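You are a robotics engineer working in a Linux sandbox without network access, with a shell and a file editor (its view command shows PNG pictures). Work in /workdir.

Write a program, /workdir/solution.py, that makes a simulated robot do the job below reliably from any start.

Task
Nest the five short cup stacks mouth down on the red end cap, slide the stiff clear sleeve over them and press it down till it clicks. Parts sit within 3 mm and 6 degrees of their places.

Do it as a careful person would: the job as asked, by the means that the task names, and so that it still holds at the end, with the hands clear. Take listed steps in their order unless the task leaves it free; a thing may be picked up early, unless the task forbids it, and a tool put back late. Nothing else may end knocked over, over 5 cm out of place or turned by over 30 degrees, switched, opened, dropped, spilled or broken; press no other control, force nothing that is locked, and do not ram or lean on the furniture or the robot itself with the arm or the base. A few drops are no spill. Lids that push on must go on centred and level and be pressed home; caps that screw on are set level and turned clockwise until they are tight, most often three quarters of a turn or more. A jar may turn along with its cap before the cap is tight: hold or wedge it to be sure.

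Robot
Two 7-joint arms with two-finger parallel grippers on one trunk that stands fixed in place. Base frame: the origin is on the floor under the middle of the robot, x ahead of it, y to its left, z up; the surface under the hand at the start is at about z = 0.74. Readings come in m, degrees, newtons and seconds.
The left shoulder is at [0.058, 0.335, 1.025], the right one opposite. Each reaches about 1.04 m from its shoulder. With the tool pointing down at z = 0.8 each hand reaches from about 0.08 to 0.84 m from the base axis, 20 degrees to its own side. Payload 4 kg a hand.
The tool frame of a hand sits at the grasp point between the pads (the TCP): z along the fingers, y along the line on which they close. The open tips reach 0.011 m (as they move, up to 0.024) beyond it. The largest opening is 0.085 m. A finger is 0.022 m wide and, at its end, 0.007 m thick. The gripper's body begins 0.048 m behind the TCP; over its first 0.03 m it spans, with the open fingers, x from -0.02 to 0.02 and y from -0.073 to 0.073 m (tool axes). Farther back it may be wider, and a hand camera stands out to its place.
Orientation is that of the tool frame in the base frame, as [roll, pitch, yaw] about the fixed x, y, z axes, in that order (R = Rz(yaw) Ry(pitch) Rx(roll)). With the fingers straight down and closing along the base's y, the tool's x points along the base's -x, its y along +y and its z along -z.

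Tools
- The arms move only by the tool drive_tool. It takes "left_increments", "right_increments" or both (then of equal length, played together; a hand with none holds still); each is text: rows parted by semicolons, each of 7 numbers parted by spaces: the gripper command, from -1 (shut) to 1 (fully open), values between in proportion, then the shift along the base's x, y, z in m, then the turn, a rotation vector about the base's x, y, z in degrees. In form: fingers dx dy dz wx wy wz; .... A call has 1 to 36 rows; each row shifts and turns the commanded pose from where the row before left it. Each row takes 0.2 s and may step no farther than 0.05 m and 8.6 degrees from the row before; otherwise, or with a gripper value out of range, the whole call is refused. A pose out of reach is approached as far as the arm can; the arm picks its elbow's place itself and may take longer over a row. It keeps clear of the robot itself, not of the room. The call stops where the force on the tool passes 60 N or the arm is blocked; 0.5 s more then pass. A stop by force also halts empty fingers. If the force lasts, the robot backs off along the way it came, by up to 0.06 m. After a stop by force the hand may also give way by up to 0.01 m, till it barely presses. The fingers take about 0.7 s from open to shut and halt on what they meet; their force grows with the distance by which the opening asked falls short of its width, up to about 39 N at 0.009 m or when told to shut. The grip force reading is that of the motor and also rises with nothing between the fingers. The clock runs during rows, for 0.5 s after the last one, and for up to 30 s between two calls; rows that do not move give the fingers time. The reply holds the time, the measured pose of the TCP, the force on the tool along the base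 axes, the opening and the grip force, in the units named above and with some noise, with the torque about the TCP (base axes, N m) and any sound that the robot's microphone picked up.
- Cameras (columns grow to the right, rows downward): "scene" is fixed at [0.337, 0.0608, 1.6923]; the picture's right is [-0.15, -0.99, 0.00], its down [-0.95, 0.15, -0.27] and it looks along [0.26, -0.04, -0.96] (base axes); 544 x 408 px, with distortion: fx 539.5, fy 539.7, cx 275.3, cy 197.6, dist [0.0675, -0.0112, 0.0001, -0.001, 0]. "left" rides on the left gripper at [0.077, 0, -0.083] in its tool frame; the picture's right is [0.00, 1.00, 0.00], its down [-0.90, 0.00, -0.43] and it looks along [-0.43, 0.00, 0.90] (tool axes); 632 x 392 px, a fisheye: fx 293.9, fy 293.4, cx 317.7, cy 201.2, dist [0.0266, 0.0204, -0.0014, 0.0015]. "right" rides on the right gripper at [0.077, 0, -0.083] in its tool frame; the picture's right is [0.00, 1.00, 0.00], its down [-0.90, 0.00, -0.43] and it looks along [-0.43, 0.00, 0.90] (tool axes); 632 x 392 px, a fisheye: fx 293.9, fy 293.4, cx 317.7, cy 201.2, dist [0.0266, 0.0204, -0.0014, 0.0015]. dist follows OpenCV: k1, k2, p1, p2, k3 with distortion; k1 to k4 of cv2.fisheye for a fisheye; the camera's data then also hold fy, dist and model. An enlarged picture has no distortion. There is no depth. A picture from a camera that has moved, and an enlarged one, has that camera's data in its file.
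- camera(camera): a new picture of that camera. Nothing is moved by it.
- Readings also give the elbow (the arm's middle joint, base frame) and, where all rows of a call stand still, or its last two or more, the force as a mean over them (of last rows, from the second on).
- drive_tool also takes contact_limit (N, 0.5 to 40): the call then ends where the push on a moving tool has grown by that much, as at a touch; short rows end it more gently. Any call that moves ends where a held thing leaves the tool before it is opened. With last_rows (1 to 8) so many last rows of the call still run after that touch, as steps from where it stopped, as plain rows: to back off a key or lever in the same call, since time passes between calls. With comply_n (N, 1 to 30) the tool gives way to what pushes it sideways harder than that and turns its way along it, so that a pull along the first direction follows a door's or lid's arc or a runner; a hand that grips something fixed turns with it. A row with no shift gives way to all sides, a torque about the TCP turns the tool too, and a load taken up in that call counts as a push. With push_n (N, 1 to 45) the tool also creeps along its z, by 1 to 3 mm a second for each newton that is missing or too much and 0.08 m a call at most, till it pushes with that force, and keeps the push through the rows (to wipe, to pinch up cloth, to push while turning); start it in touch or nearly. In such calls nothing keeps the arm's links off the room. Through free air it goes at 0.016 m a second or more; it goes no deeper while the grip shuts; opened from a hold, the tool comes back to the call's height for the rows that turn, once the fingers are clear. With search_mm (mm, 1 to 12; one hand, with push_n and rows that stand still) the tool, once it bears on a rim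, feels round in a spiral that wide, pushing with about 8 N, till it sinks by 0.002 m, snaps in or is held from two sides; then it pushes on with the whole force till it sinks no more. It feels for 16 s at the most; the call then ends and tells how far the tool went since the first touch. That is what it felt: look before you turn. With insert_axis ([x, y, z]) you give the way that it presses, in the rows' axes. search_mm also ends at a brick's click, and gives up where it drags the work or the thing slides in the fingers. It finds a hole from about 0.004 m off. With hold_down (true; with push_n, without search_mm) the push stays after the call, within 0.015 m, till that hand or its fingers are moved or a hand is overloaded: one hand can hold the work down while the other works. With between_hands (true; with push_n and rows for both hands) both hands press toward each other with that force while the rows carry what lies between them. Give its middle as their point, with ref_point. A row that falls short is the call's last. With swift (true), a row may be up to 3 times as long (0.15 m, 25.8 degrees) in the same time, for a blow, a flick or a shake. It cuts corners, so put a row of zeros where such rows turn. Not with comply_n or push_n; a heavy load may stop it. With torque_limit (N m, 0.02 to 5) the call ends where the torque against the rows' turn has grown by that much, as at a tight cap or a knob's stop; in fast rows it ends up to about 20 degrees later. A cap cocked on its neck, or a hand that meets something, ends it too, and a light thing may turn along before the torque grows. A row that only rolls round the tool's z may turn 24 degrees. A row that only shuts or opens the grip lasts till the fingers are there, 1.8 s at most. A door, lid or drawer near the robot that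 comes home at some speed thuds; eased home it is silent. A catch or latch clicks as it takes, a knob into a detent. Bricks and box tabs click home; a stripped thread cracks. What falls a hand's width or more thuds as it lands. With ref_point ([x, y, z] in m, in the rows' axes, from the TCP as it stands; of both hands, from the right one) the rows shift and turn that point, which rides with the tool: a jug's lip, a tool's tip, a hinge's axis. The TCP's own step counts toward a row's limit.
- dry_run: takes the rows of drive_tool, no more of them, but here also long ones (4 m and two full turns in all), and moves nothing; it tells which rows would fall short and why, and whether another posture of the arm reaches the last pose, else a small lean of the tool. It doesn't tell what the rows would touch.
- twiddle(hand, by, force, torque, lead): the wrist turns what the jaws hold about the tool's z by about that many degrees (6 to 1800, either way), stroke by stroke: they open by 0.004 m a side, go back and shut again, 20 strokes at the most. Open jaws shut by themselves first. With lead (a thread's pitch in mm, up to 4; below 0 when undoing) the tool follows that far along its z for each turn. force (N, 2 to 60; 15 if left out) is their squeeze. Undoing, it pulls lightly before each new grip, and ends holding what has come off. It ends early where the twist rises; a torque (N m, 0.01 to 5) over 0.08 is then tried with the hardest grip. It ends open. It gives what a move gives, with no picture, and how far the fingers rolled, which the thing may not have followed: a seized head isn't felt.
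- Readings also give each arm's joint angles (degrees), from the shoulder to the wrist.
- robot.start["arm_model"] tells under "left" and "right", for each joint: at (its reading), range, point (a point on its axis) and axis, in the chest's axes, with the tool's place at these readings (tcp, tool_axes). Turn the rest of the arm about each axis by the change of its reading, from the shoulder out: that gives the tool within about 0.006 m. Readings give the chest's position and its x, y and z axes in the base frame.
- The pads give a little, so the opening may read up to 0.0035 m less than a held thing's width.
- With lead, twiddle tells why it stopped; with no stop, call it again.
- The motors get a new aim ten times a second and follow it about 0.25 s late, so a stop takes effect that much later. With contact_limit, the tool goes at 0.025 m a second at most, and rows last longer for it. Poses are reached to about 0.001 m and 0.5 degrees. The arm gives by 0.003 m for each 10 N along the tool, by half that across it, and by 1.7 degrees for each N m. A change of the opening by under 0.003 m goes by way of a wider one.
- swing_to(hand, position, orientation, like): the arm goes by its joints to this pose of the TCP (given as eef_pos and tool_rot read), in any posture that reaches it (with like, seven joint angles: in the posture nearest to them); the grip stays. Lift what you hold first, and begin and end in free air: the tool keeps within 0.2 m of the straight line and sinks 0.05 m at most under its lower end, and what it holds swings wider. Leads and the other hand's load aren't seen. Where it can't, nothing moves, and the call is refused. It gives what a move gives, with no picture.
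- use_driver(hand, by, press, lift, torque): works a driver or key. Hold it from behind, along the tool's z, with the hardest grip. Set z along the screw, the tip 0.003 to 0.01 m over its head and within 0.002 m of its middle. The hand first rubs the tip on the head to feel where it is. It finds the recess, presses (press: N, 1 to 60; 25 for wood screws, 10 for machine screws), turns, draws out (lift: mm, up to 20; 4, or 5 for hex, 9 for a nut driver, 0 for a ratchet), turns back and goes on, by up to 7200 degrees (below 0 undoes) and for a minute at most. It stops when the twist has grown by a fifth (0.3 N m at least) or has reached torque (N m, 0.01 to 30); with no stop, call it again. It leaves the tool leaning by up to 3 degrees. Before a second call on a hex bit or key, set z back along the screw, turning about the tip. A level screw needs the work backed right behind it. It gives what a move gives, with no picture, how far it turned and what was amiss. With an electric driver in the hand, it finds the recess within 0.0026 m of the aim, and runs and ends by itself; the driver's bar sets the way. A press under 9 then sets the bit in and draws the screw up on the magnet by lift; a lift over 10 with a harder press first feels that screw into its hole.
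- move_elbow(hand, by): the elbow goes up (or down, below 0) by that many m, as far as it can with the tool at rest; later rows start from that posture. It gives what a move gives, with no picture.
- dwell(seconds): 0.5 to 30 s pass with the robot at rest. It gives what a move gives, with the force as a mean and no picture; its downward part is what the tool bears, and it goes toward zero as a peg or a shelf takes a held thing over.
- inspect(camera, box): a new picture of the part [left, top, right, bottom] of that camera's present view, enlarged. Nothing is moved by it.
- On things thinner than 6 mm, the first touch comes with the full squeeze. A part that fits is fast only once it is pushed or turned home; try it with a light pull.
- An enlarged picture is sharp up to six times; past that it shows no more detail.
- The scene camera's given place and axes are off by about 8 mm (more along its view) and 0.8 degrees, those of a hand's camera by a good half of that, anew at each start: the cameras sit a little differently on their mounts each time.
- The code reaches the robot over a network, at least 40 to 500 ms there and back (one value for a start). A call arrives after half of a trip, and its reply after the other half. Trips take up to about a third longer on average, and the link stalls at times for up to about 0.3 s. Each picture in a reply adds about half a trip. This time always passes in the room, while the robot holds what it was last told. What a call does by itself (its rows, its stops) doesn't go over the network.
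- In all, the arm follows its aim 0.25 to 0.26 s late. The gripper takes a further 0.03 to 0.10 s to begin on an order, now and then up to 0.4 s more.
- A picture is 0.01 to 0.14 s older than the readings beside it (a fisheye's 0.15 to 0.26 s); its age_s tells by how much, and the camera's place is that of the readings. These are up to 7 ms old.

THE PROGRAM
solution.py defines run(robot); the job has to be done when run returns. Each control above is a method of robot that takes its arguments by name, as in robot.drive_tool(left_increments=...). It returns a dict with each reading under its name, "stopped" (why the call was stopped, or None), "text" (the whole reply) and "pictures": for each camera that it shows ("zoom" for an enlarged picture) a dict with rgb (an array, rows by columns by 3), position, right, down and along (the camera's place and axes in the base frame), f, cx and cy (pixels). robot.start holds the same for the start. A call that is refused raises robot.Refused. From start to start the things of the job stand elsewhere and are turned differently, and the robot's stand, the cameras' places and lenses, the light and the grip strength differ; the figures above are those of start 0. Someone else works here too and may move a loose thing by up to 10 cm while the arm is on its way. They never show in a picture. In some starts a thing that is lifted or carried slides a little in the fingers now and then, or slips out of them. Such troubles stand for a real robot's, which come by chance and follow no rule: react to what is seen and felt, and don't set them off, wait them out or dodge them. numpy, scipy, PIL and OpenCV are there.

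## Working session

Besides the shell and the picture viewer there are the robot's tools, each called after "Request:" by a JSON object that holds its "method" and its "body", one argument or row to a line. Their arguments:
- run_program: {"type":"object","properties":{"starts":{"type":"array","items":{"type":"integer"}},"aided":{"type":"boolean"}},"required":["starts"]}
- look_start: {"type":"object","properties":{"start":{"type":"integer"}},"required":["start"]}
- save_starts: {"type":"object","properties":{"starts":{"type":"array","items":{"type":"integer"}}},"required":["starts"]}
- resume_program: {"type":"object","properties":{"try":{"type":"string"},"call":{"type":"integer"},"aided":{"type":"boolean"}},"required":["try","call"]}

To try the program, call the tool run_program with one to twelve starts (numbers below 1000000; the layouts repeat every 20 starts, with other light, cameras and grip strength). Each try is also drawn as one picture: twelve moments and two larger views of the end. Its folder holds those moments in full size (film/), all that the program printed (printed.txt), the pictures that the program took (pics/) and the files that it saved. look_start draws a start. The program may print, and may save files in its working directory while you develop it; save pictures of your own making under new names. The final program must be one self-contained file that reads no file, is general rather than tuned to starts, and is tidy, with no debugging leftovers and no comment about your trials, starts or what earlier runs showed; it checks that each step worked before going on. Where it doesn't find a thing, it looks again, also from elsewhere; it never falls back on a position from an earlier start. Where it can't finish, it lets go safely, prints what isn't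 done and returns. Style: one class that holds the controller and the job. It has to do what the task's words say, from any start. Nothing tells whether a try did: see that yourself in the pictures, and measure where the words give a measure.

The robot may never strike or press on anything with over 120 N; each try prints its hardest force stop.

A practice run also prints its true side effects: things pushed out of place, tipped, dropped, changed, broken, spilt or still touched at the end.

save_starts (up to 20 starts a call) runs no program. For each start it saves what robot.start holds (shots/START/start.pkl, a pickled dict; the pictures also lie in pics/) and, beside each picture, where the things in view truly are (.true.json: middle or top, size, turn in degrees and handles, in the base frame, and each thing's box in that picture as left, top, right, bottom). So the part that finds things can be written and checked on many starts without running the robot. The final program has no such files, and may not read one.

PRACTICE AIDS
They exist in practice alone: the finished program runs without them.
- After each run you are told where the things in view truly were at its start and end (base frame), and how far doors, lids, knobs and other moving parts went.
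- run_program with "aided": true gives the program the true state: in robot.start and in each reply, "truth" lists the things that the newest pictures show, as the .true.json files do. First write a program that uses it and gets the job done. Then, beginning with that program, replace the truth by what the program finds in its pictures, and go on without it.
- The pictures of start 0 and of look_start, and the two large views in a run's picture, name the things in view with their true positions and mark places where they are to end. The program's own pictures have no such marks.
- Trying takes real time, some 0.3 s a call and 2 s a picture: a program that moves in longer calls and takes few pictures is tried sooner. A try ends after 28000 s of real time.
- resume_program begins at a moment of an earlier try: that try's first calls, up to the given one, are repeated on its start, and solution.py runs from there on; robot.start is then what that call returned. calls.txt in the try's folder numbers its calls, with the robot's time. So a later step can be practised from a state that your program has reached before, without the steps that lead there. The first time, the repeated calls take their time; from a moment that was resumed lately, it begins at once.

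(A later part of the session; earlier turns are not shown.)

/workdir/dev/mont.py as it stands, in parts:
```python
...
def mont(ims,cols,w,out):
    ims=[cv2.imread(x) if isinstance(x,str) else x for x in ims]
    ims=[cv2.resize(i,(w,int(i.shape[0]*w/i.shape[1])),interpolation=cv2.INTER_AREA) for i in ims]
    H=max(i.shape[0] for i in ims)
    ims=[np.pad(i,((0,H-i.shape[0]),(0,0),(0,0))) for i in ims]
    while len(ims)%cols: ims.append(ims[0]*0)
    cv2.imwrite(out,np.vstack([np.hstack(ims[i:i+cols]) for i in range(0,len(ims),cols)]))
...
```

```bash
cd /workdir && ls -la . dev runs && cat dev/p1_head.py
```

```text
.:
total 36
drwxr-xr-x  7 agent agent 4096 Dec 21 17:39 .
drwxr-xr-x 22 root  root  4096 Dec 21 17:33 ..
drwxr-xr-x  2 agent agent 4096 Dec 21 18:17 dev
drwxr-xr-x  2 agent agent 4096 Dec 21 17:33 pics
drwxr-xr-x 20 agent agent 4096 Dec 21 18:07 runs
drwxr-xr-x 22 agent agent 4096 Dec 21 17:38 shots
-rw-r--r--  1 agent agent 5270 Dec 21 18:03 solution.py
drwxr-xr-x  3 agent agent 4096 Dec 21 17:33 start0

dev:
total 10760
drwxr-xr-x 2 agent agent    4096 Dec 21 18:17 .
drwxr-xr-x 7 agent agent    4096 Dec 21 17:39 ..
-rw-r--r-- 1 agent agent 3089030 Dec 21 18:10 a.png
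-rw-r--r-- 1 agent agent 1674968 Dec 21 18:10 b.png
-rw-r--r-- 1 agent agent    2807 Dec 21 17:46 base.py
-rw-r--r-- 1 agent agent    2964 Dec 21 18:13 geo.py
-rw-r--r-- 1 agent agent    1639 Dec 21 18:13 geo2.py
-rw-r--r-- 1 agent agent    1690 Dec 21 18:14 geo3.py
-rw-r--r-- 1 agent agent 1849560 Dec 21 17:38 m0.png
-rw-r--r-- 1 agent agent 1837803 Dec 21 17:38 m12.png
-rw-r--r-- 1 agent agent  609138 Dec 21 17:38 m18.png
-rw-r--r-- 1 agent agent 1898627 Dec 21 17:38 m6.png
-rw-r--r-- 1 agent agent     561 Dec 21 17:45 mont.py
-rw-r--r-- 1 agent agent   15131 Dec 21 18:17 p1_head.py
-rw-r--r-- 1 agent agent    1005 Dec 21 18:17 t1.py

runs:
total 80
drwxr-xr-x 20 agent agent 4096 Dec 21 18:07 .
drwxr-xr-x  7 agent agent 4096 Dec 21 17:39 ..
drwxr-xr-x  4 agent agent 4096 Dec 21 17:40 002_start0
drwxr-xr-x  4 agent agent 4096 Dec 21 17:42 003_start0
drwxr-xr-x  4 agent agent 4096 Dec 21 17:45 004_start0
drwxr-xr-x  4 agent agent 4096 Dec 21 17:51 005_start0
drwxr-xr-x  4 agent agent 4096 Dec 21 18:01 006_start1
drwxr-xr-x  4 agent agent 4096 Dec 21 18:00 006_start10
drwxr-xr-x  4 agent agent 4096 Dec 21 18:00 006_start12
drwxr-xr-x  4 agent agent 4096 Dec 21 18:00 006_start13
drwxr-xr-x  4 agent agent 4096 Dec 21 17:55 006_start5
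drwxr-xr-x  4 agent agent 4096 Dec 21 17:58 006_start7
drwxr-xr-x  4 agent agent 4096 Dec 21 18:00 006_start8
drwxr-xr-x  4 agent agent 4096 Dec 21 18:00 006_start9
drwxr-xr-x  4 agent agent 4096 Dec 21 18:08 007_start24
drwxr-xr-x  4 agent agent 4096 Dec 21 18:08 007_start31
drwxr-xr-x  4 agent agent 4096 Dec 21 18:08 007_start43
drwxr-xr-x  4 agent agent 4096 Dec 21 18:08 007_start59
drwxr-xr-x  4 agent agent 4096 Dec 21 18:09 007_start66
drwxr-xr-x  4 agent agent 4096 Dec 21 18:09 007_start77
"""Nest five cup stacks on the red end cap, then click the clear sleeve down over them.

Both hand cameras are calibrated on the cap and survey the table. Every part is measured again just
before it is gripped and while it is held; when something is not as expected, the hand backs off,
the table is surveyed anew and the job goes on from what is really there. Lengths are in metres.
"""
from collections import namedtuple
from functools import lru_cache
from itertools import product

import cv2
import numpy as np
from scipy.ndimage import map_coordinates
from scipy.optimize import least_squares
from scipy.spatial.transform import Rotation

Pose = namedtuple("Pose", "at turn")
# A picture with its camera. The rows of axes are right, down and along; dist is None if enlarged.
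View = namedtuple("View", "rgb origin axes focal middle dist")
# A wide view with a value from 0 to 1 for each pixel; seen is 0 where the hand hides the table.
Sight = namedtuple("Sight", "view blue pale red light seen")
# A bright circle that lies depth under a part's top and shows best in one colour channel.
Ring = namedtuple("Ring", "depth inner outer channel")
# A round thing: its radius at some depths under its top, the ring on its top, and how to grip it.
Shape = namedtuple("Shape", "name depths radii ring grip", defaults=(None, None))
Grip = namedtuple("Grip", "depth wide tight lean")
# The axis of a part points from its mouth to its closed top.
Part = namedtuple("Part", "shape top axis")
Plan = namedtuple("Plan", "cost gap hand part pick place")

STACK = Shape("cup stack", (0, 0.050, 0.067), (0.0187, 0.025, 0.025),
              Ring(0, 0.0177, 0.0187, 1), Grip(0.017, 0.064, 0.0385, 30))
SLEEVE = Shape("sleeve", (0, 0.158), (0.0285, 0.0285),
               Ring(0, 0.0236, 0.0278, 0), Grip(0.023, 0.085, 0.050, 40))
CAP = Shape("end cap", (0, 0.025), (0.032, 0.032), Ring(0, 0.0298, 0.0318, 0))
HOLDER = Shape("holder", (0, 0.016), (0.055, 0.075))
SLEEVE_MOUTH = Ring(0.157, 0.0269, 0.0284, 0)
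STACKS = 5
PITCH = 0.021           # each nested stack raises the pile by this much
SEAT_DEPTH = 0.013      # the cups and the sleeve stand this far under the cap's rim
ROUGH_TABLE = 0.74      # until it has been measured
CARD_HEIGHT = 0.28      # the instruction cards on the benches are no taller than this
CARD_LEAN = 0.45        # and lean away from the robot by at least this much of their height

SIDES = {"left": 1, "right": -1}
UP = np.array([0.0, 0.0, 1.0])
FULL_OPENING = 0.085
MAP_CORNER, MAP_CELL, MAP_SIZE = np.array([0.25, -0.70]), 0.004, (200, 350)


class Setback(Exception):
    """A step did not go as expected; the job can go on after a new look."""


class Stuck(Exception):
    """The job cannot be finished."""


def unit(vector):
    return vector / np.maximum(np.linalg.norm(vector, axis=-1, keepdims=True), 1e-9)


def circle(count):
    """Evenly spaced unit vectors in a plane."""
    angles = np.arange(count) * 2 * np.pi / count
    return np.stack([np.cos(angles), np.sin(angles)], axis=-1)


def heading(degrees):
    """The level unit vector that points this far to the left of ahead."""
    return np.array([np.cos(np.radians(degrees)), np.sin(np.radians(degrees)), 0.0])


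def bearing(vector):
    return np.degrees(np.arctan2(vector[1], vector[0]))


def apart(first, second):
    """The level distance between points."""
    return np.linalg.norm(np.asarray(first)[..., :2] - np.asarray(second)[..., :2], axis=-1)


def at_height(point, height):
    return np.array([point[0], point[1], height])


def across(axis):
    """Two unit vectors square to an axis and to each other, as rows."""
    first = unit(np.cross(axis, [0.48, 0.6, 0.64]))
    return np.stack([first, np.cross(axis, first)], axis=-2)


def attitude(azimuth, lean):
    """Tool axes for fingers that lean from straight down toward azimuth, camera on the far side."""
    ahead, lean = heading(azimuth), np.radians(lean)
    x, z = np.cos(lean) * ahead + np.sin(lean) * UP, np.sin(lean) * ahead - np.cos(lean) * UP
    return np.stack([x, np.cross(z, x), z], axis=1)


def turn_between(start, end):
    """The rotation vector, in degrees about the base axes, from one attitude to another."""
    return Rotation.from_matrix(end @ start.T).as_rotvec(degrees=True)


def turned(turn, degrees):
    return Rotation.from_rotvec(degrees, degrees=True).as_matrix() @ turn


def raised(pose, by):
    return Pose(pose.at + by * UP, pose.turn)


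def length(shape):
    return shape.depths[-1]


def mouth(part):
    return part.top - length(part.shape) * part.axis


def standing(part):
    return part.axis[2] > 0.95


def in_tool(part, pose):
    return Part(part.shape, (part.top - pose.at) @ pose.turn, part.axis @ pose.turn)


def in_base(load, pose):
    return Part(load.shape, pose.at + pose.turn @ load.top, pose.turn @ load.axis)


def surface(shape, tops, axes, depths):
    """Points on the wall of one or many placings of a shape, in circles at the given depths."""
    spokes = circle(16) @ across(axes)
    radii = np.interp(depths, shape.depths, shape.radii)
    return np.concatenate([(tops - depth * axes)[..., None, :] + radius * spokes
                           for depth, radius in zip(depths, radii)], axis=-2)


def distance_to(part, points):
    """How far points lie outside a part; zero inside."""
    depth = (part.top - points) @ part.axis
    radial = np.linalg.norm(points - part.top + depth[..., None] * part.axis, axis=-1)
    beside = radial - np.interp(depth, part.shape.depths, part.shape.radii)
    beyond = np.maximum(-depth, depth - length(part.shape))
    return np.hypot(np.maximum(beside, 0), np.maximum(beyond, 0))


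def box_points(*spans):
    """Points on the faces of a box, about a centimetre apart."""
    steps = [np.linspace(low, high, int(abs(high - low) / 0.011) + 2) for low, high in spans]
    points = np.stack(np.meshgrid(*steps), axis=-1).reshape(-1, 3)
    return points[np.isclose(points[:, :, None], np.array(spans)).any(axis=(1, 2))]


@lru_cache(maxsize=None)
def finger_boxes(opening):
    """The fingers, their links and the palm, each as points in the tool frame."""
    half = opening / 2
    tip = np.sqrt(0.057 ** 2 - (half - 0.005) ** 2) - 0.033
    boxes = [box_points((-0.02, 0.02), (-0.04, 0.04), (-0.1, -0.048))]
    for x, y, z in (((-0.011, 0.011), (half, half + 0.014), (tip - 0.04, tip)),
                    ((-0.018, 0.018), (half - 0.006, half + 0.031), (tip - 0.062, tip - 0.038)),
                    ((-0.02, 0.02), (0.02, max(half + 0.031, 0.064)), (-0.097, tip - 0.06))):
        boxes += [box_points(x, y, z) * [1, side, 1] for side in (1, -1)]
    return boxes


@lru_cache(maxsize=None)
def hand_points(opening):
    """The whole hand up to the wrist, with its camera and fittings, as points in the tool frame."""
    fittings = [box_points((0.062, 0.096), (-0.014, 0.014), (-0.12, -0.081)),
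                box_points((0.03, 0.08), (-0.048, 0.048), (-0.178, -0.128)),
                box_points((-0.055, -0.03), (-0.016, 0.016), (-0.122, -0.079))]
    wrist = [np.c_[circle(16) * (0.04 if back < 0.16 else 0.05), np.full(16, -back)]
             for back in np.arange(0.092, 0.37, 0.018)]
    return np.concatenate(finger_boxes(opening) + fittings + wrist)


def map_points(height):
    """The middle of every cell of the table map, at one height."""
    cells = np.stack(np.indices(MAP_SIZE), axis=-1) * MAP_CELL + MAP_CORNER
    return np.dstack([cells, np.full(MAP_SIZE, height)])


def read_map(values, points):
    cells = (points[..., :2] - MAP_CORNER) / MAP_CELL
    return map_coordinates(values, np.moveaxis(cells, -1, 0), order=1, mode="nearest")


def project(view, points):
    """The pixels at which points of the base frame show."""
    local = (points - view.origin) @ view.axes.T
    if view.dist is None:
        return view.middle + view.focal * local[..., :2] / local[..., 2:]
    off_axis = np.linalg.norm(local[..., :2], axis=-1, keepdims=True) + 1e-12
    angle = np.arctan2(off_axis, local[..., 2:])
    bent = angle * np.polyval([*view.dist[::-1], 1], angle ** 2)
    return view.middle + view.focal * local[..., :2] * bent / off_axis


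def sample(image, pixels):
    """The values of an image between its pixels; zero outside it."""
    return map_coordinates(image, [pixels[..., 1], pixels[..., 0]], order=1)


def ramp(values, low, high):
    return np.clip((values - low) / (high - low), 0, 1)


def log_colours(view, blur):
    return np.log(cv2.GaussianBlur(view.rgb.astype(np.float32), (0, 0), blur) + 6)


def ring_vote(light, view, ring, centre, spokes, basis, reach):
    """The best place for a ring in one plane, and the share of it that stands out there."""
    cell = 0.0004
    margin = 0.0005 + (ring.outer - ring.inner) / 8
    radii = np.array([ring.inner - margin, (ring.inner + ring.outer) / 2, ring.outer + margin])
    shifts = np.rint(spokes[:, None, :] * radii[:, None] / cell).astype(int)
    border, span = np.abs(shifts).max(), int(reach / cell)
    steps = np.arange(-border - span, border + span + 1) * cell
    plane = centre + steps[:, None, None] * basis[0] + steps[None, :, None] * basis[1]
    flat = cv2.remap(light, project(view, plane).astype(np.float32), None, cv2.INTER_LINEAR,
                     borderMode=cv2.BORDER_REPLICATE)
    size, votes = 2 * span + 1, 0
    for spoke in shifts + border:
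        inner, middle, outer = (flat[i:i + size, j:j + size] for i, j in spoke)
        votes = votes + ramp(middle - np.maximum(inner, outer), 0.01, 0.1)
    i, j = np.unravel_index(np.argmax(votes), votes.shape)
    return votes[i, j] / len(spokes), plane[i + border, j + border]


def find_edges(light, view, centre, spokes, offsets):
    """Along each spoke, the point where the light falls fastest, and how fast it falls there."""
    radii = np.linalg.norm(spokes, axis=1, keepdims=True)
    points = centre + (spokes / radii)[:, None, :] * (radii + offsets)[:, :, None]
    fall = -np.gradient(sample(light, project(view, points)), axis=1)
    fall /= abs(offsets[1] - offsets[0]) * 1000
    return points[np.arange(len(points)), fall.argmax(axis=1)], fall.max(axis=1)


def find_ring(view, ring, centre, axis, reach, rise=(0, 0), squeeze=None):
    """Measure a ring near centre: within reach across its axis and within rise along it.

    With squeeze, the ring may be pressed to an oval along that direction. Gives its middle and the
    share of it that was seen.
    """
    light = log_colours(view, 1.2)[..., ring.channel].copy()
    basis = across(axis)
    if squeeze is not None:
        basis = np.stack([unit(np.cross(squeeze, axis)), unit(squeeze - (squeeze @ axis) * axis)])
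    flat_spokes = circle(72)
    bulge = flat_spokes[:, 0] ** 2 - flat_spokes[:, 1] ** 2
    step = (view.origin - centre - rise[1] * axis) @ axis * 0.0005 / ring.outer
    heights = np.linspace(*rise, int((rise[1] - rise[0]) / step) + 2) if rise[1] > rise[0] else [0]
    trials = [(*ring_vote(light, view, ring, centre + height * axis,
                          (flat_spokes * (1 + oval * bulge[:, None]))[::2], basis, reach), oval)
              for height in heights for oval in ((0,) if squeeze is None else (0, 0.03, 0.06))]
    _, centre, oval = max(trials, key=lambda trial: trial[0])
    free = np.array([1, 1, len(heights) > 1, squeeze is not None]) * [1, 1, 1, 1 / ring.outer]

    def misfit(change):
        shift = change * free
        middle = centre + shift[:2] @ basis + shift[2] * axis
        rays = edges - view.origin
        hits = view.origin + rays * ((middle - view.origin) @ axis / (rays @ axis))[..., None]
        wanted = np.outer([ring.inner, ring.outer], 1 + (oval + shift[3]) * bulge)
        return ((np.linalg.norm(hits - middle, axis=-1) - wanted) * ramp(falls, 0.03, 0.15)).ravel()

    for span in (0.0009, 0.0005):
        spokes = (flat_spokes * (1 + oval * bulge[:, None])) @ basis
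        offsets = np.linspace(-span, span, 41)
        edges, falls = map(np.array, zip(
            find_edges(light, view, centre, spokes * ring.inner, -offsets),
            find_edges(light, view, centre, spokes * ring.outer, offsets)))
        fit = least_squares(misfit, np.zeros(4), loss="cauchy", f_scale=0.00015, x_scale=0.001,
                            gtol=None, max_nfev=30)
        shift = fit.x * free
        centre, oval = centre + shift[:2] @ basis + shift[2] * axis, oval + shift[3]
    sharp = (np.abs(fit.fun).reshape(2, -1) < 0.0003) & (falls > 0.1)
    return centre, sharp.all(axis=0).mean()


def outline_match(sight, shape, tops, axes):
    """How well placings of a solid shape show pale inside their outline and bare table outside."""
    pixels = project(sight.view, surface(shape, tops, axes, shape.depths))
    normals = circle(16)
    corners = np.take_along_axis(pixels, (pixels @ normals.T).argmax(axis=1)[..., None], axis=1)
    outline = np.concatenate([corners, (corners + np.roll(corners, 1, axis=1)) / 2], axis=1)
    normals = np.concatenate([normals, unit(normals + np.roll(normals, 1, axis=0))])
    margin = 0.003 * sight.view.focal[0] / np.linalg.norm(tops - sight.view.origin, axis=1)
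    offsets = margin[:, None, None] * normals
    core = (corners + corners.mean(axis=1, keepdims=True)) / 2
    inside = sample(sight.pale, np.concatenate([outline - offsets, core], axis=1)).mean(axis=1)
    outside = sample(sight.blue, outline + offsets).mean(axis=1)
    return np.where(sample(sight.seen, outline).mean(axis=1) > 0.9, inside + outside - 1, np.nan)


def ring_match(sight, ring, tops, axes):
    """How much of a ring stands out from both its sides, for placings of a part."""
    middles = tops - ring.depth * axes
    spokes = circle(24) @ across(axes)
    pixels = project(sight.view, middles[:, None] + spokes * (ring.inner + ring.outer) / 2)
    normals = unit(np.roll(pixels, 1, axis=1) - np.roll(pixels, -1, axis=1))[..., ::-1] * [1, -1]
    scale = sight.view.focal[0] / np.linalg.norm(middles - sight.view.origin, axis=1)
    offsets = (2 + scale * (ring.outer - ring.inner) * 0.7)[:, None, None] * normals
    sides = np.maximum(sample(sight.light, pixels + offsets), sample(sight.light, pixels - offsets))
    contrast = ramp(sample(sight.light, pixels) - sides, 0.02, 0.1 + 60 * (ring.outer - ring.inner))
    return np.where(sample(sight.seen, pixels).mean(axis=1) > 0.8, contrast.mean(axis=1), np.nan)


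def agreed(scores):
    """The mean of the better half of the views that see each placing; two views at the least."""
    scores = np.asarray(scores)
    count = np.maximum((np.isfinite(scores).sum(axis=0) + 1) // 2, min(2, len(scores)))
    best_first = -np.sort(-np.nan_to_num(scores), axis=0)
    return (best_first * (np.arange(len(scores))[:, None] < count)).sum(axis=0) / count


def match(sights, shape, tops, axes):
    """How well all the sights bear out each placing of a stack or of the sleeve, from 0 to 1."""
    if shape is STACK:
        return agreed([outline_match(sight, shape, tops, axes) for sight in sights])
    top, rim = (agreed([ring_match(sight, ring, tops, axes) for sight in sights])
                for ring in (shape.ring, SLEEVE_MOUTH))
    return 0.7 * top + 0.3 * rim
```

```bash
cd /workdir && cat dev/base.py && cat dev/t1.py && cat dev/mont.py && cat solution.py
```

```text
import numpy as np, cv2, pickle
from scipy.spatial.transform import Rotation as Rot
DOWN=np.array([[-1,0,0],[0,1,0],[0,0,-1.]])
def pose(yaw=0,tilt=0):
    return Rot.from_euler('z',yaw,degrees=True).as_matrix()@Rot.from_euler('y',tilt,degrees=True).as_matrix()@DOWN
def att(az,tilt):
    a,t=np.radians([az,tilt])
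    z=np.array([np.sin(t)*np.cos(a),np.sin(t)*np.sin(a),-np.cos(t)]); x=np.array([np.cos(t)*np.cos(a),np.cos(t)*np.sin(a),np.sin(t)])
    return np.stack([x,np.cross(z,x),z],1)
class B:
    def __init__(s,robot):
        s.r=robot; s.last=robot.start; s.grip={'left':1,'right':1}; s.log=[]
        s.sum={h:np.array(robot.start[h+'_eef_pos']) for h in ('left','right')}
        s.note(robot.start)
    def note(s,o):
        if 'left_eef_pos' in o: s.last=o
        s.log.append(o)
        return o
    def p(s,h): return np.array(s.last[h+'_eef_pos'])
    def R(s,h): return Rot.from_euler('xyz',s.last[h+'_tool_rot'],degrees=True).as_matrix()
    def move(s,h,p=None,R=None,g=None,step=0.04,tail=0,**kw):
        if g is not None: s.grip[h]=g
        d=np.zeros(3) if p is None else np.array(p)-s.p(h)
        w=np.zeros(3) if R is None else Rot.from_matrix(R@s.R(h).T).as_rotvec(degrees=True)
        n=int(max(1,np.ceil(np.linalg.norm(d)/step),np.ceil(np.linalg.norm(w)/8)))
        rows=[[s.grip[h],*(d/n),*(w/n)]]*n+[[s.grip[h],0,0,0,0,0,0]]*tail
        s.sum[h]=s.sum[h]+d
        for i in range(0,len(rows),36):
            t='; '.join(' '.join(f'{v:.5f}' for v in r) for r in rows[i:i+36])
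            o=s.note(s.r.drive_tool(**{h+'_increments':t},**kw))
            if o['stopped']: break
        print(h,'pos',o[h+'_eef_pos'],'rot',o[h+'_tool_rot'],'F',o[h+'_ft_force'],'T',o[h+'_wrist_torque'],'w',o[h+'_grip_width'],'gf',o[h+'_grasp_force'],'stop',o['stopped'],'drift',np.round((s.p(h)-s.sum[h])*1000,1),[ (k,o[k]) for k in o if 'sound' in k or 'mean' in k or 'heard' in k])
        return o
    def cam(s,c): return s.note(s.r.camera(camera=c))
    def zoom(s,c,box): return s.note(s.r.inspect(camera=c,box=[int(v) for v in np.clip(box,0,[631,391,631,391] if c!='scene' else [543,407,543,407])]))
    def save(s): pickle.dump(s.log,open('log.pkl','wb'))
def proj(pic,P):
    P=np.atleast_2d(P)-pic['position']
    X=np.stack([P@pic['right'],P@pic['down'],P@pic['along']],1)
    x,y=X[:,0]/X[:,2],X[:,1]/X[:,2]
    m=pic.get('model')
    if m=='fisheye':
        r=np.hypot(X[:,0],X[:,1])+1e-12; th=np.arctan2(r,X[:,2]); k=pic['dist']
        td=th*(1+k[0]*th**2+k[1]*th**4+k[2]*th**6+k[3]*th**8)
        x,y=X[:,0]/r*td,X[:,1]/r*td
    elif m=='radial':
        k1,k2,p1,p2,k3=pic['dist']; r2=x*x+y*y; f=1+k1*r2+k2*r2**2+k3*r2**3
        x,y=x*f+2*p1*x*y+p2*(r2+2*x*x),y*f+p1*(r2+2*y*y)+2*p2*x*y
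    return np.stack([pic['f']*x+pic['cx'],pic.get('fy',pic['f'])*y+pic['cy']],1)
import sys,pickle,time; from p1_head import *
np.set_printoptions(precision=2,suppress=True,linewidth=200)
def mk(p):
    return View(p['rgb'],p['position'],np.stack([p['right'],p['down'],p['along']]),np.array([p['f'],p.get('fy',p['f'])]),np.array([p['cx'],p['cy']]),p.get('dist'))
if __name__=='__main__':
  for s in (24,31,59,66):
    l=pickle.load(open(f'/workdir/runs/007_start{s}/log.pkl','rb'))
    out={}
    for o in l:
        if o.get('tag') in('cap','cup','sleeve'):
            sh,z={'cap':(CAP,0.765),'cup':(STACK,0.807),'sleeve':(SLEEVE,0.898)}[o['tag']]
            c=at_height(o['P'],z); t=time.time()
            m,q=find_ring(mk(o['pictures']['zoom']),sh.ring,c,UP,0.015,(-0.015,0.015)); t=time.time()-t
            m2,q2=find_ring(mk(o['pictures']['zoom']),sh.ring,c+[0.022,0.022,0],UP,0.012,(-0.015,0.015))
            out.setdefault(o['tag'],[]).append(f"{o['hand'][0]}{np.round((m-c)*1e3).astype(int)} {q:.2f}/{q2:.2f}")
    for k,v in out.items(): print(s,k,' '.join(v))
  print(t)
import cv2,glob,numpy as np,sys
def mont(ims,cols,w,out):
    ims=[cv2.imread(x) if isinstance(x,str) else x for x in ims]
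    ims=[cv2.resize(i,(w,int(i.shape[0]*w/i.shape[1])),interpolation=cv2.INTER_AREA) for i in ims]
    H=max(i.shape[0] for i in ims)
    ims=[np.pad(i,((0,H-i.shape[0]),(0,0),(0,0))) for i in ims]
    while len(ims)%cols: ims.append(ims[0]*0)
    cv2.imwrite(out,np.vstack([np.hstack(ims[i:i+cols]) for i in range(0,len(ims),cols)]))
if __name__=='__main__':
    mont(sys.argv[3:],int(sys.argv[1]),int(sys.argv[2]),'/workdir/dev/a.png')
import numpy as np, cv2, pickle
from scipy.spatial.transform import Rotation as Rot
DOWN=np.array([[-1,0,0],[0,1,0],[0,0,-1.]])
def pose(yaw=0,tilt=0):
    return Rot.from_euler('z',yaw,degrees=True).as_matrix()@Rot.from_euler('y',tilt,degrees=True).as_matrix()@DOWN
def att(az,tilt):
    a,t=np.radians([az,tilt])
    z=np.array([np.sin(t)*np.cos(a),np.sin(t)*np.sin(a),-np.cos(t)]); x=np.array([np.cos(t)*np.cos(a),np.cos(t)*np.sin(a),np.sin(t)])
    return np.stack([x,np.cross(z,x),z],1)
class B:
    verbose=False
    def __init__(s,robot):
        s.r=robot; s.last=robot.start; s.grip={'left':1,'right':1}; s.log=[]
        s.sum={h:np.array(robot.start[h+'_eef_pos']) for h in ('left','right')}
        s.note(robot.start)
    def note(s,o):
        if 'left_eef_pos' in o: s.last=o
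        s.log.append(o)
        return o
    def p(s,h): return np.array(s.last[h+'_eef_pos'])
    def R(s,h): return Rot.from_euler('xyz',s.last[h+'_tool_rot'],degrees=True).as_matrix()
    def move(s,h,p=None,R=None,g=None,step=0.04,tail=0,**kw):
        if g is not None: s.grip[h]=g
        d=np.zeros(3) if p is None else np.array(p)-s.p(h)
        w=np.zeros(3) if R is None else Rot.from_matrix(R@s.R(h).T).as_rotvec(degrees=True)
        n=int(max(1,np.ceil(np.linalg.norm(d)/step),np.ceil(np.linalg.norm(w)/8)))
        rows=[[s.grip[h],*(d/n),*(w/n)]]*n+[[s.grip[h],0,0,0,0,0,0]]*tail
        s.sum[h]=s.sum[h]+d
        for i in range(0,len(rows),36):
            t='; '.join(' '.join(f'{v:.5f}' for v in r) for r in rows[i:i+36])
            o=s.note(s.r.drive_tool(**{h+'_increments':t},**kw))
            if o['stopped']: break
        if s.verbose or o['stopped']: print(h,'pos',o[h+'_eef_pos'],'rot',o[h+'_tool_rot'],'F',o[h+'_ft_force'],'T',o[h+'_wrist_torque'],'w',o[h+'_grip_width'],'gf',o[h+'_grasp_force'],'stop',o['stopped'],'drift',np.round((s.p(h)-s.sum[h])*1000,1),[ (k,o[k]) for k in o if 'sound' in k or 'mean' in k or 'heard' in k])
        return o
    def cam(s,c): return s.note(s.r.camera(camera=c))
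    def zoom(s,c,box): return s.note(s.r.inspect(camera=c,box=[int(v) for v in np.clip(box,0,[631,391,631,391] if c!='scene' else [543,407,543,407])]))
    def save(s): pickle.dump(s.log,open('log.pkl','wb'))
def proj(pic,P):
    P=np.atleast_2d(P)-pic['position']
    X=np.stack([P@pic['right'],P@pic['down'],P@pic['along']],1)
    x,y=X[:,0]/X[:,2],X[:,1]/X[:,2]
    m=pic.get('model')
    if m=='fisheye':
        r=np.hypot(X[:,0],X[:,1])+1e-12; th=np.arctan2(r,X[:,2]); k=pic['dist']
        td=th*(1+k[0]*th**2+k[1]*th**4+k[2]*th**6+k[3]*th**8)
        x,y=X[:,0]/r*td,X[:,1]/r*td
    elif m=='radial':
        k1,k2,p1,p2,k3=pic['dist']; r2=x*x+y*y; f=1+k1*r2+k2*r2**2+k3*r2**3
        x,y=x*f+2*p1*x*y+p2*(r2+2*x*x),y*f+p1*(r2+2*y*y)+2*p2*x*y
    return np.stack([pic['f']*x+pic['cx'],pic.get('fy',pic['f'])*y+pic['cy']],1)
def run(robot):
    b=B(robot)
    def z(c,pic,P,size,tag):
        u,v=proj(pic,P)[0]; half=size/np.linalg.norm(P-pic['position'])*pic['f']
        if half<u<632-half and half<v<392-half:
            o=b.zoom(c,[u-half,v-half,u+half,v+half]); o['tag']=tag; o['hand']=c; o['P']=P
    def wide(c,tag):
        o=b.cam(c); o['tag']=tag; o['hand']=c; return o['pictures'][c]
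    T=robot.start['truth']
    cups=[np.array(t['centre']) for t in T if 'five' in t['name']]
    cap=[np.array(t['centre']) for t in T if 'end cap' in t['name']][0]
    sl=[np.array(t['centre']) for t in T if 'clear' in t['name']][0]
    def az(h,p):
        d=p[:2]-np.array([0.058,0.335 if h=='left' else -0.335]); return np.degrees(np.arctan2(d[1],d[0]))
    S={'left':1,'right':-1}
    for h,s in S.items():
        b.move(h,[0.45,0.27*s,1.06],pose(90*s)); b.move(h,None,att(0,0)); b.move(h,[0.55,0.25*s,1.06],att(0,25),tail=2)
    for h in S: wide(h,'first')
    for h,s in S.items():
        o='right' if h=='left' else 'left'
        b.move(o,[0.38,-0.36*s,1.08],att(0,15))
        for da,t,back,side,zz in ((0,25,0.08,0,1.0),(45,35,0.06,0.03,0.97),(-45,35,0.06,-0.03,0.97),(0,55,0.0,0,0.97),(0,5,0.2,0,0.97)):
            a=az(h,cap)+da; R=att(a,t); u=np.array([np.cos(np.radians(a)),np.sin(np.radians(a)),0])
            p=cap-u*back+np.array([-u[1],u[0],0])*side; p[2]=zz
            b.move(h,p,R,tail=2); pic=wide(h,'calib'); z(h,pic,cap,0.055,'cap')
        for y in ((0.25,0.03) if h=='left' else (-0.2,)):
            b.move(h,[cap[0]-0.09,cap[1]+y,1.05],att(0,25),tail=2); pic=wide(h,'survey')
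            for c in cups:
                if abs(c[1]-cap[1]-y)<0.15: z(h,pic,c,0.06,'cup')
            if abs(sl[1]-cap[1]-y)<0.2: z(h,pic,sl+[0,0,0.04],0.09,'sleeve')
    b.save()
    if robot.start['left_eef_pos'][0]==0.4925 or 1:
        import io,contextlib
        f=open('extra.txt','w')
        h='right'; a=az(h,cap); R=att(a,40)
        b.move(h,[*cap[:2],1.06],R)
        m=R.T@np.array([0,0,-0.135])
        for k in range(14):
            e=(b.p(h)+b.R(h)@m-cap)[:2]; print(k,np.round(e*1000,1),b.last[h+'_tool_rot'],b.last[h+'_joint angles'],file=f)
            b.move(h,b.p(h)+[-e[0]*0.8,-e[1]*0.8,-0.012],step=0.005,contact_limit=4)
        print(robot.dry_run(right_increments='1 0.1 0 0.1 0 0 0; 1 0.2 0 0 0 0 0'),file=f)
        print(robot.dry_run(right_increments='1 0.0 0 0.1 0 0 0'),file=f)
        f.close()
```

```bash
cd /workdir && python3 - <<'E'
import pickle,glob,sys
sys.path.insert(0,'dev')
from mont import mont
import cv2
l=pickle.load(open('runs/007_start24/log.pkl','rb'))
print(l[0].keys())
for t in l[0]['truth']: print(t)
ims=[o['pictures'][o['hand']]['rgb'][...,::-1] for o in l if o.get('tag') in ('first','survey','calib')]
print(len(ims))
mont(ims[:12],3,632,'dev/a.png')
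print({k:v for k,v in l[1].items() if k not in('truth','pictures')})
E
cat dev/geo3.py
```

```text
dict_keys(['stopped', 'text', 'time', 'left_eef_pos', 'left_tool_rot', 'left_ft_force', 'left_wrist_torque', 'left_grip_width', 'left_grasp_force', 'left_joint angles', 'left_elbow', 'right_eef_pos', 'right_tool_rot', 'right_ft_force', 'right_wrist_torque', 'right_grip_width', 'right_grasp_force', 'right_joint angles', 'right_elbow', 'chest position', 'chest axes', 'truth', 'pictures', 'arm_model'])
{'name': 'five-cup stack', 'centre': [0.522, 0.044, 0.773], 'size': [0.05, 0.05, 0.067], 'yaw': 144.0, 'tilt': 0, 'foot_top_z': [0.74, 0.807]}
{'name': 'five-cup stack', 'centre': [0.554, 0.175, 0.773], 'size': [0.05, 0.05, 0.067], 'yaw': -18.0, 'tilt': 0, 'foot_top_z': [0.74, 0.807]}
{'name': 'five-cup stack', 'centre': [0.64, 0.027, 0.773], 'size': [0.05, 0.05, 0.067], 'yaw': -43.0, 'tilt': 0, 'foot_top_z': [0.74, 0.807]}
{'name': 'five-cup stack', 'centre': [0.85, 0.119, 0.773], 'size': [0.05, 0.05, 0.067], 'yaw': -133.0, 'tilt': 0, 'foot_top_z': [0.74, 0.807]}
{'name': 'five-cup stack', 'centre': [0.581, -0.074, 0.773], 'size': [0.05, 0.05, 0.067], 'yaw': 151.0, 'tilt': 0, 'foot_top_z': [0.74, 0.807]}
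{'name': 'stiff clear sleeve', 'centre': [0.546, -0.235, 0.819], 'size': [0.057, 0.057, 0.158], 'yaw': -168.0, 'tilt': 0, 'foot_top_z': [0.74, 0.898]}
{'name': 'red scrap tray', 'centre': [0.385, 0.39, 0.751], 'size': [0.1, 0.1, 0.022], 'yaw': -90.0, 'tilt': 0, 'foot_top_z': [0.74, 0.762]}
{'name': 'red sleeve end cap', 'centre': [0.67, -0.115, 0.756], 'size': [0.064, 0.064, 0.017], 'yaw': -90.0, 'tilt': 0, 'foot_top_z': [0.748, 0.765]}
{'name': 'brass cone nut', 'centre': [0.385, 0.51, 0.861], 'size': [0.031, 0.031, 0.018], 'yaw': -90.0, 'tilt': 0, 'foot_top_z': [0.852, 0.87]}
{'name': 'nylon pilot cone', 'centre': [0.385, 0.51, 0.835], 'size': [0.044, 0.044, 0.034], 'yaw': -90.0, 'tilt': 0, 'foot_top_z': [0.818, 0.852]}
{'name': 'new curling die', 'centre': [0.385, 0.51, 0.81], 'size': [0.058, 0.058, 0.016], 'yaw': -90.0, 'tilt': 0, 'foot_top_z': [0.802, 0.818]}
{'name': 'sleeving leaflet', 'centre': [0.845, -0.202, 0.873], 'size': [0.42, 0.193, 0.265], 'yaw': -86.0, 'tilt': 0, 'foot_top_z': [0.74, 1.005]}
{'name': 'curling punch leaflet', 'centre': [0.653, 0.55, 0.873], 'size': [0.42, 0.193, 0.265], 'yaw': -90.0, 'tilt': 0, 'foot_top_z': [0.74, 1.005]}
15
{'stopped': None, 'text': "time: 3.1\nleft_eef_pos: [0.4493, 0.2701, 1.0594]\nleft_tool_rot: [-179.7, 0.1, -89.8]\nleft_ft_force: [0.7, -1.1, 0.3]\nleft_wrist_torque: [0.02, 0.01, 0.04]\nleft_grip_width: 0.0851\nleft_grasp_force: 0.0\nleft_joint angles: [-5.0, 12.6, -17.1, 90.3, 3.9, 77.4, 77.2]\nleft_elbow: [0.1497, 0.3457, 1.4347]\nright_eef_pos: [0.4707, -0.2722, 1.0471]\nright_tool_rot: [180.0, 0.0, 180.0]\nright_ft_force: [0.1, 0.7, 0.6]\nright_wrist_torque: [-0.02, 0.02, 0.0]\nright_grip_width: 0.0855\nright_grasp_force: 0.1\nright_joint angles: [-38.4, 35.6, -80.5, 87.2, 35.2, 86.7, 137.8]\nright_elbow: [0.2393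, -0.4868, 1.3705]\nleft joints allow a turn about the tool's z of: [100.0, -260.0]\nchest position: [0.0001, -0.0001, 1.0249]\nchest axes: [[1.0, 0.0, 0.0], [0.0, 1.0, 0.0], [0.0, 0.0, 1.0]]", 'time': 3.1, 'left_eef_pos': [0.4493, 0.2701, 1.0594], 'left_tool_rot': [-179.7, 0.1, -89.8], 'left_ft_force': [0.7, -1.1, 0.3], 'left_wrist_torque': [0.02, 0.01, 0.04], 'left_grip_width': 0.0851, 'left_grasp_force': 0.0, 'left_joint angles': [-5.0, 12.6, -17.1, 90.3, 3.9, 77.4, 77.2], 'left_elbow': [0.1497, 0.3457, 1.4347], 'right_eef_pos': [0.4707, -0.2722, 1.0471], 'right_tool_rot': [180.0, 0.0, 180.0], 'right_ft_force': [0.1, 0.7, 0.6], 'right_wrist_torque': [-0.02, 0.02, 0.0], 'right_grip_width': 0.0855, 'right_grasp_force': 0.1, 'right_joint angles': [-38.4, 35.6, -80.5, 87.2, 35.2, 86.7, 137.8], 'right_elbow': [0.2393, -0.4868, 1.3705], "left joints allow a turn about the tool's z of": [100.0, -260.0], 'chest position': [0.0001, -0.0001, 1.0249], 'chest axes': [[1.0, 0.0, 0.0], [0.0, 1.0, 0.0], [0.0, 0.0, 1.0]]}
from geo import *
np.set_printoptions(precision=2,suppress=True,linewidth=220)
res={}
prof={}
for s in (24,43,59,66,77):
    l=pickle.load(open(f'/workdir/runs/007_start{s}/log.pkl','rb'))
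    for h in ('left','right'):
        x,r,n,P=calib(l,h)
        for o in l:
            if o.get('tag') in('cup','sleeve') and o['hand']==h:
                q=corr(o['pictures']['zoom'],x[:6]); img=gaussian_filter(q['rgb'][...,0].astype(float),1.0)
                dz=x[8]-0.765
                F=[('cup',0.807,0.0187,-1)] if o['tag']=='cup' else [('sl_out',0.898,0.0285,-1),('sl_in',0.898,0.024,1),('mouth_out',0.741,0.0285,-1),('mouth_in',0.741,0.0268,1)]
                c=np.array([*o['P'][:2],0.0])
                for name,z,r0,sg in F:
                    c[2]=z+dz; r=r0
                    for rng in (0.0025,0.001,0.0008):
                        e=back(q,edges(q,img,c,r,sg,rng),c[2])[:,:2]
                        y=least_squares(lambda y:np.linalg.norm(e-y[:2],axis=1)-y[2],[*c[:2],r],loss='cauchy',f_scale=0.0002,x_scale=0.001).x
                        c[:2]=y[:2]; r=y[2]
                    res.setdefault(name,[]).append([*(c[:2]-o['P'][:2])*1e3,r*1e3])
                    offs=np.arange(-0.005,0.0021,0.00025)
                    uv=proj(q,(c+CS[:,None,:]*(r0+offs)[None,:,None]).reshape(-1,3)); pr=map_coordinates(img,[uv[:,1],uv[:,0]],order=1).reshape(len(ang),-1)
                    prof.setdefault(name,[]).append(np.median(pr,0))
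for k,v in res.items():
    v=np.array(v); print(k,len(v),'median',np.median(v,0),'std',v.std(0)); print(v[:12,2])
print(offs*1e3)
for k in ('cup','sl_out','mouth_out'): print(k); print(np.array(prof[k][::max(1,len(prof[k])//4)]).astype(int))
```

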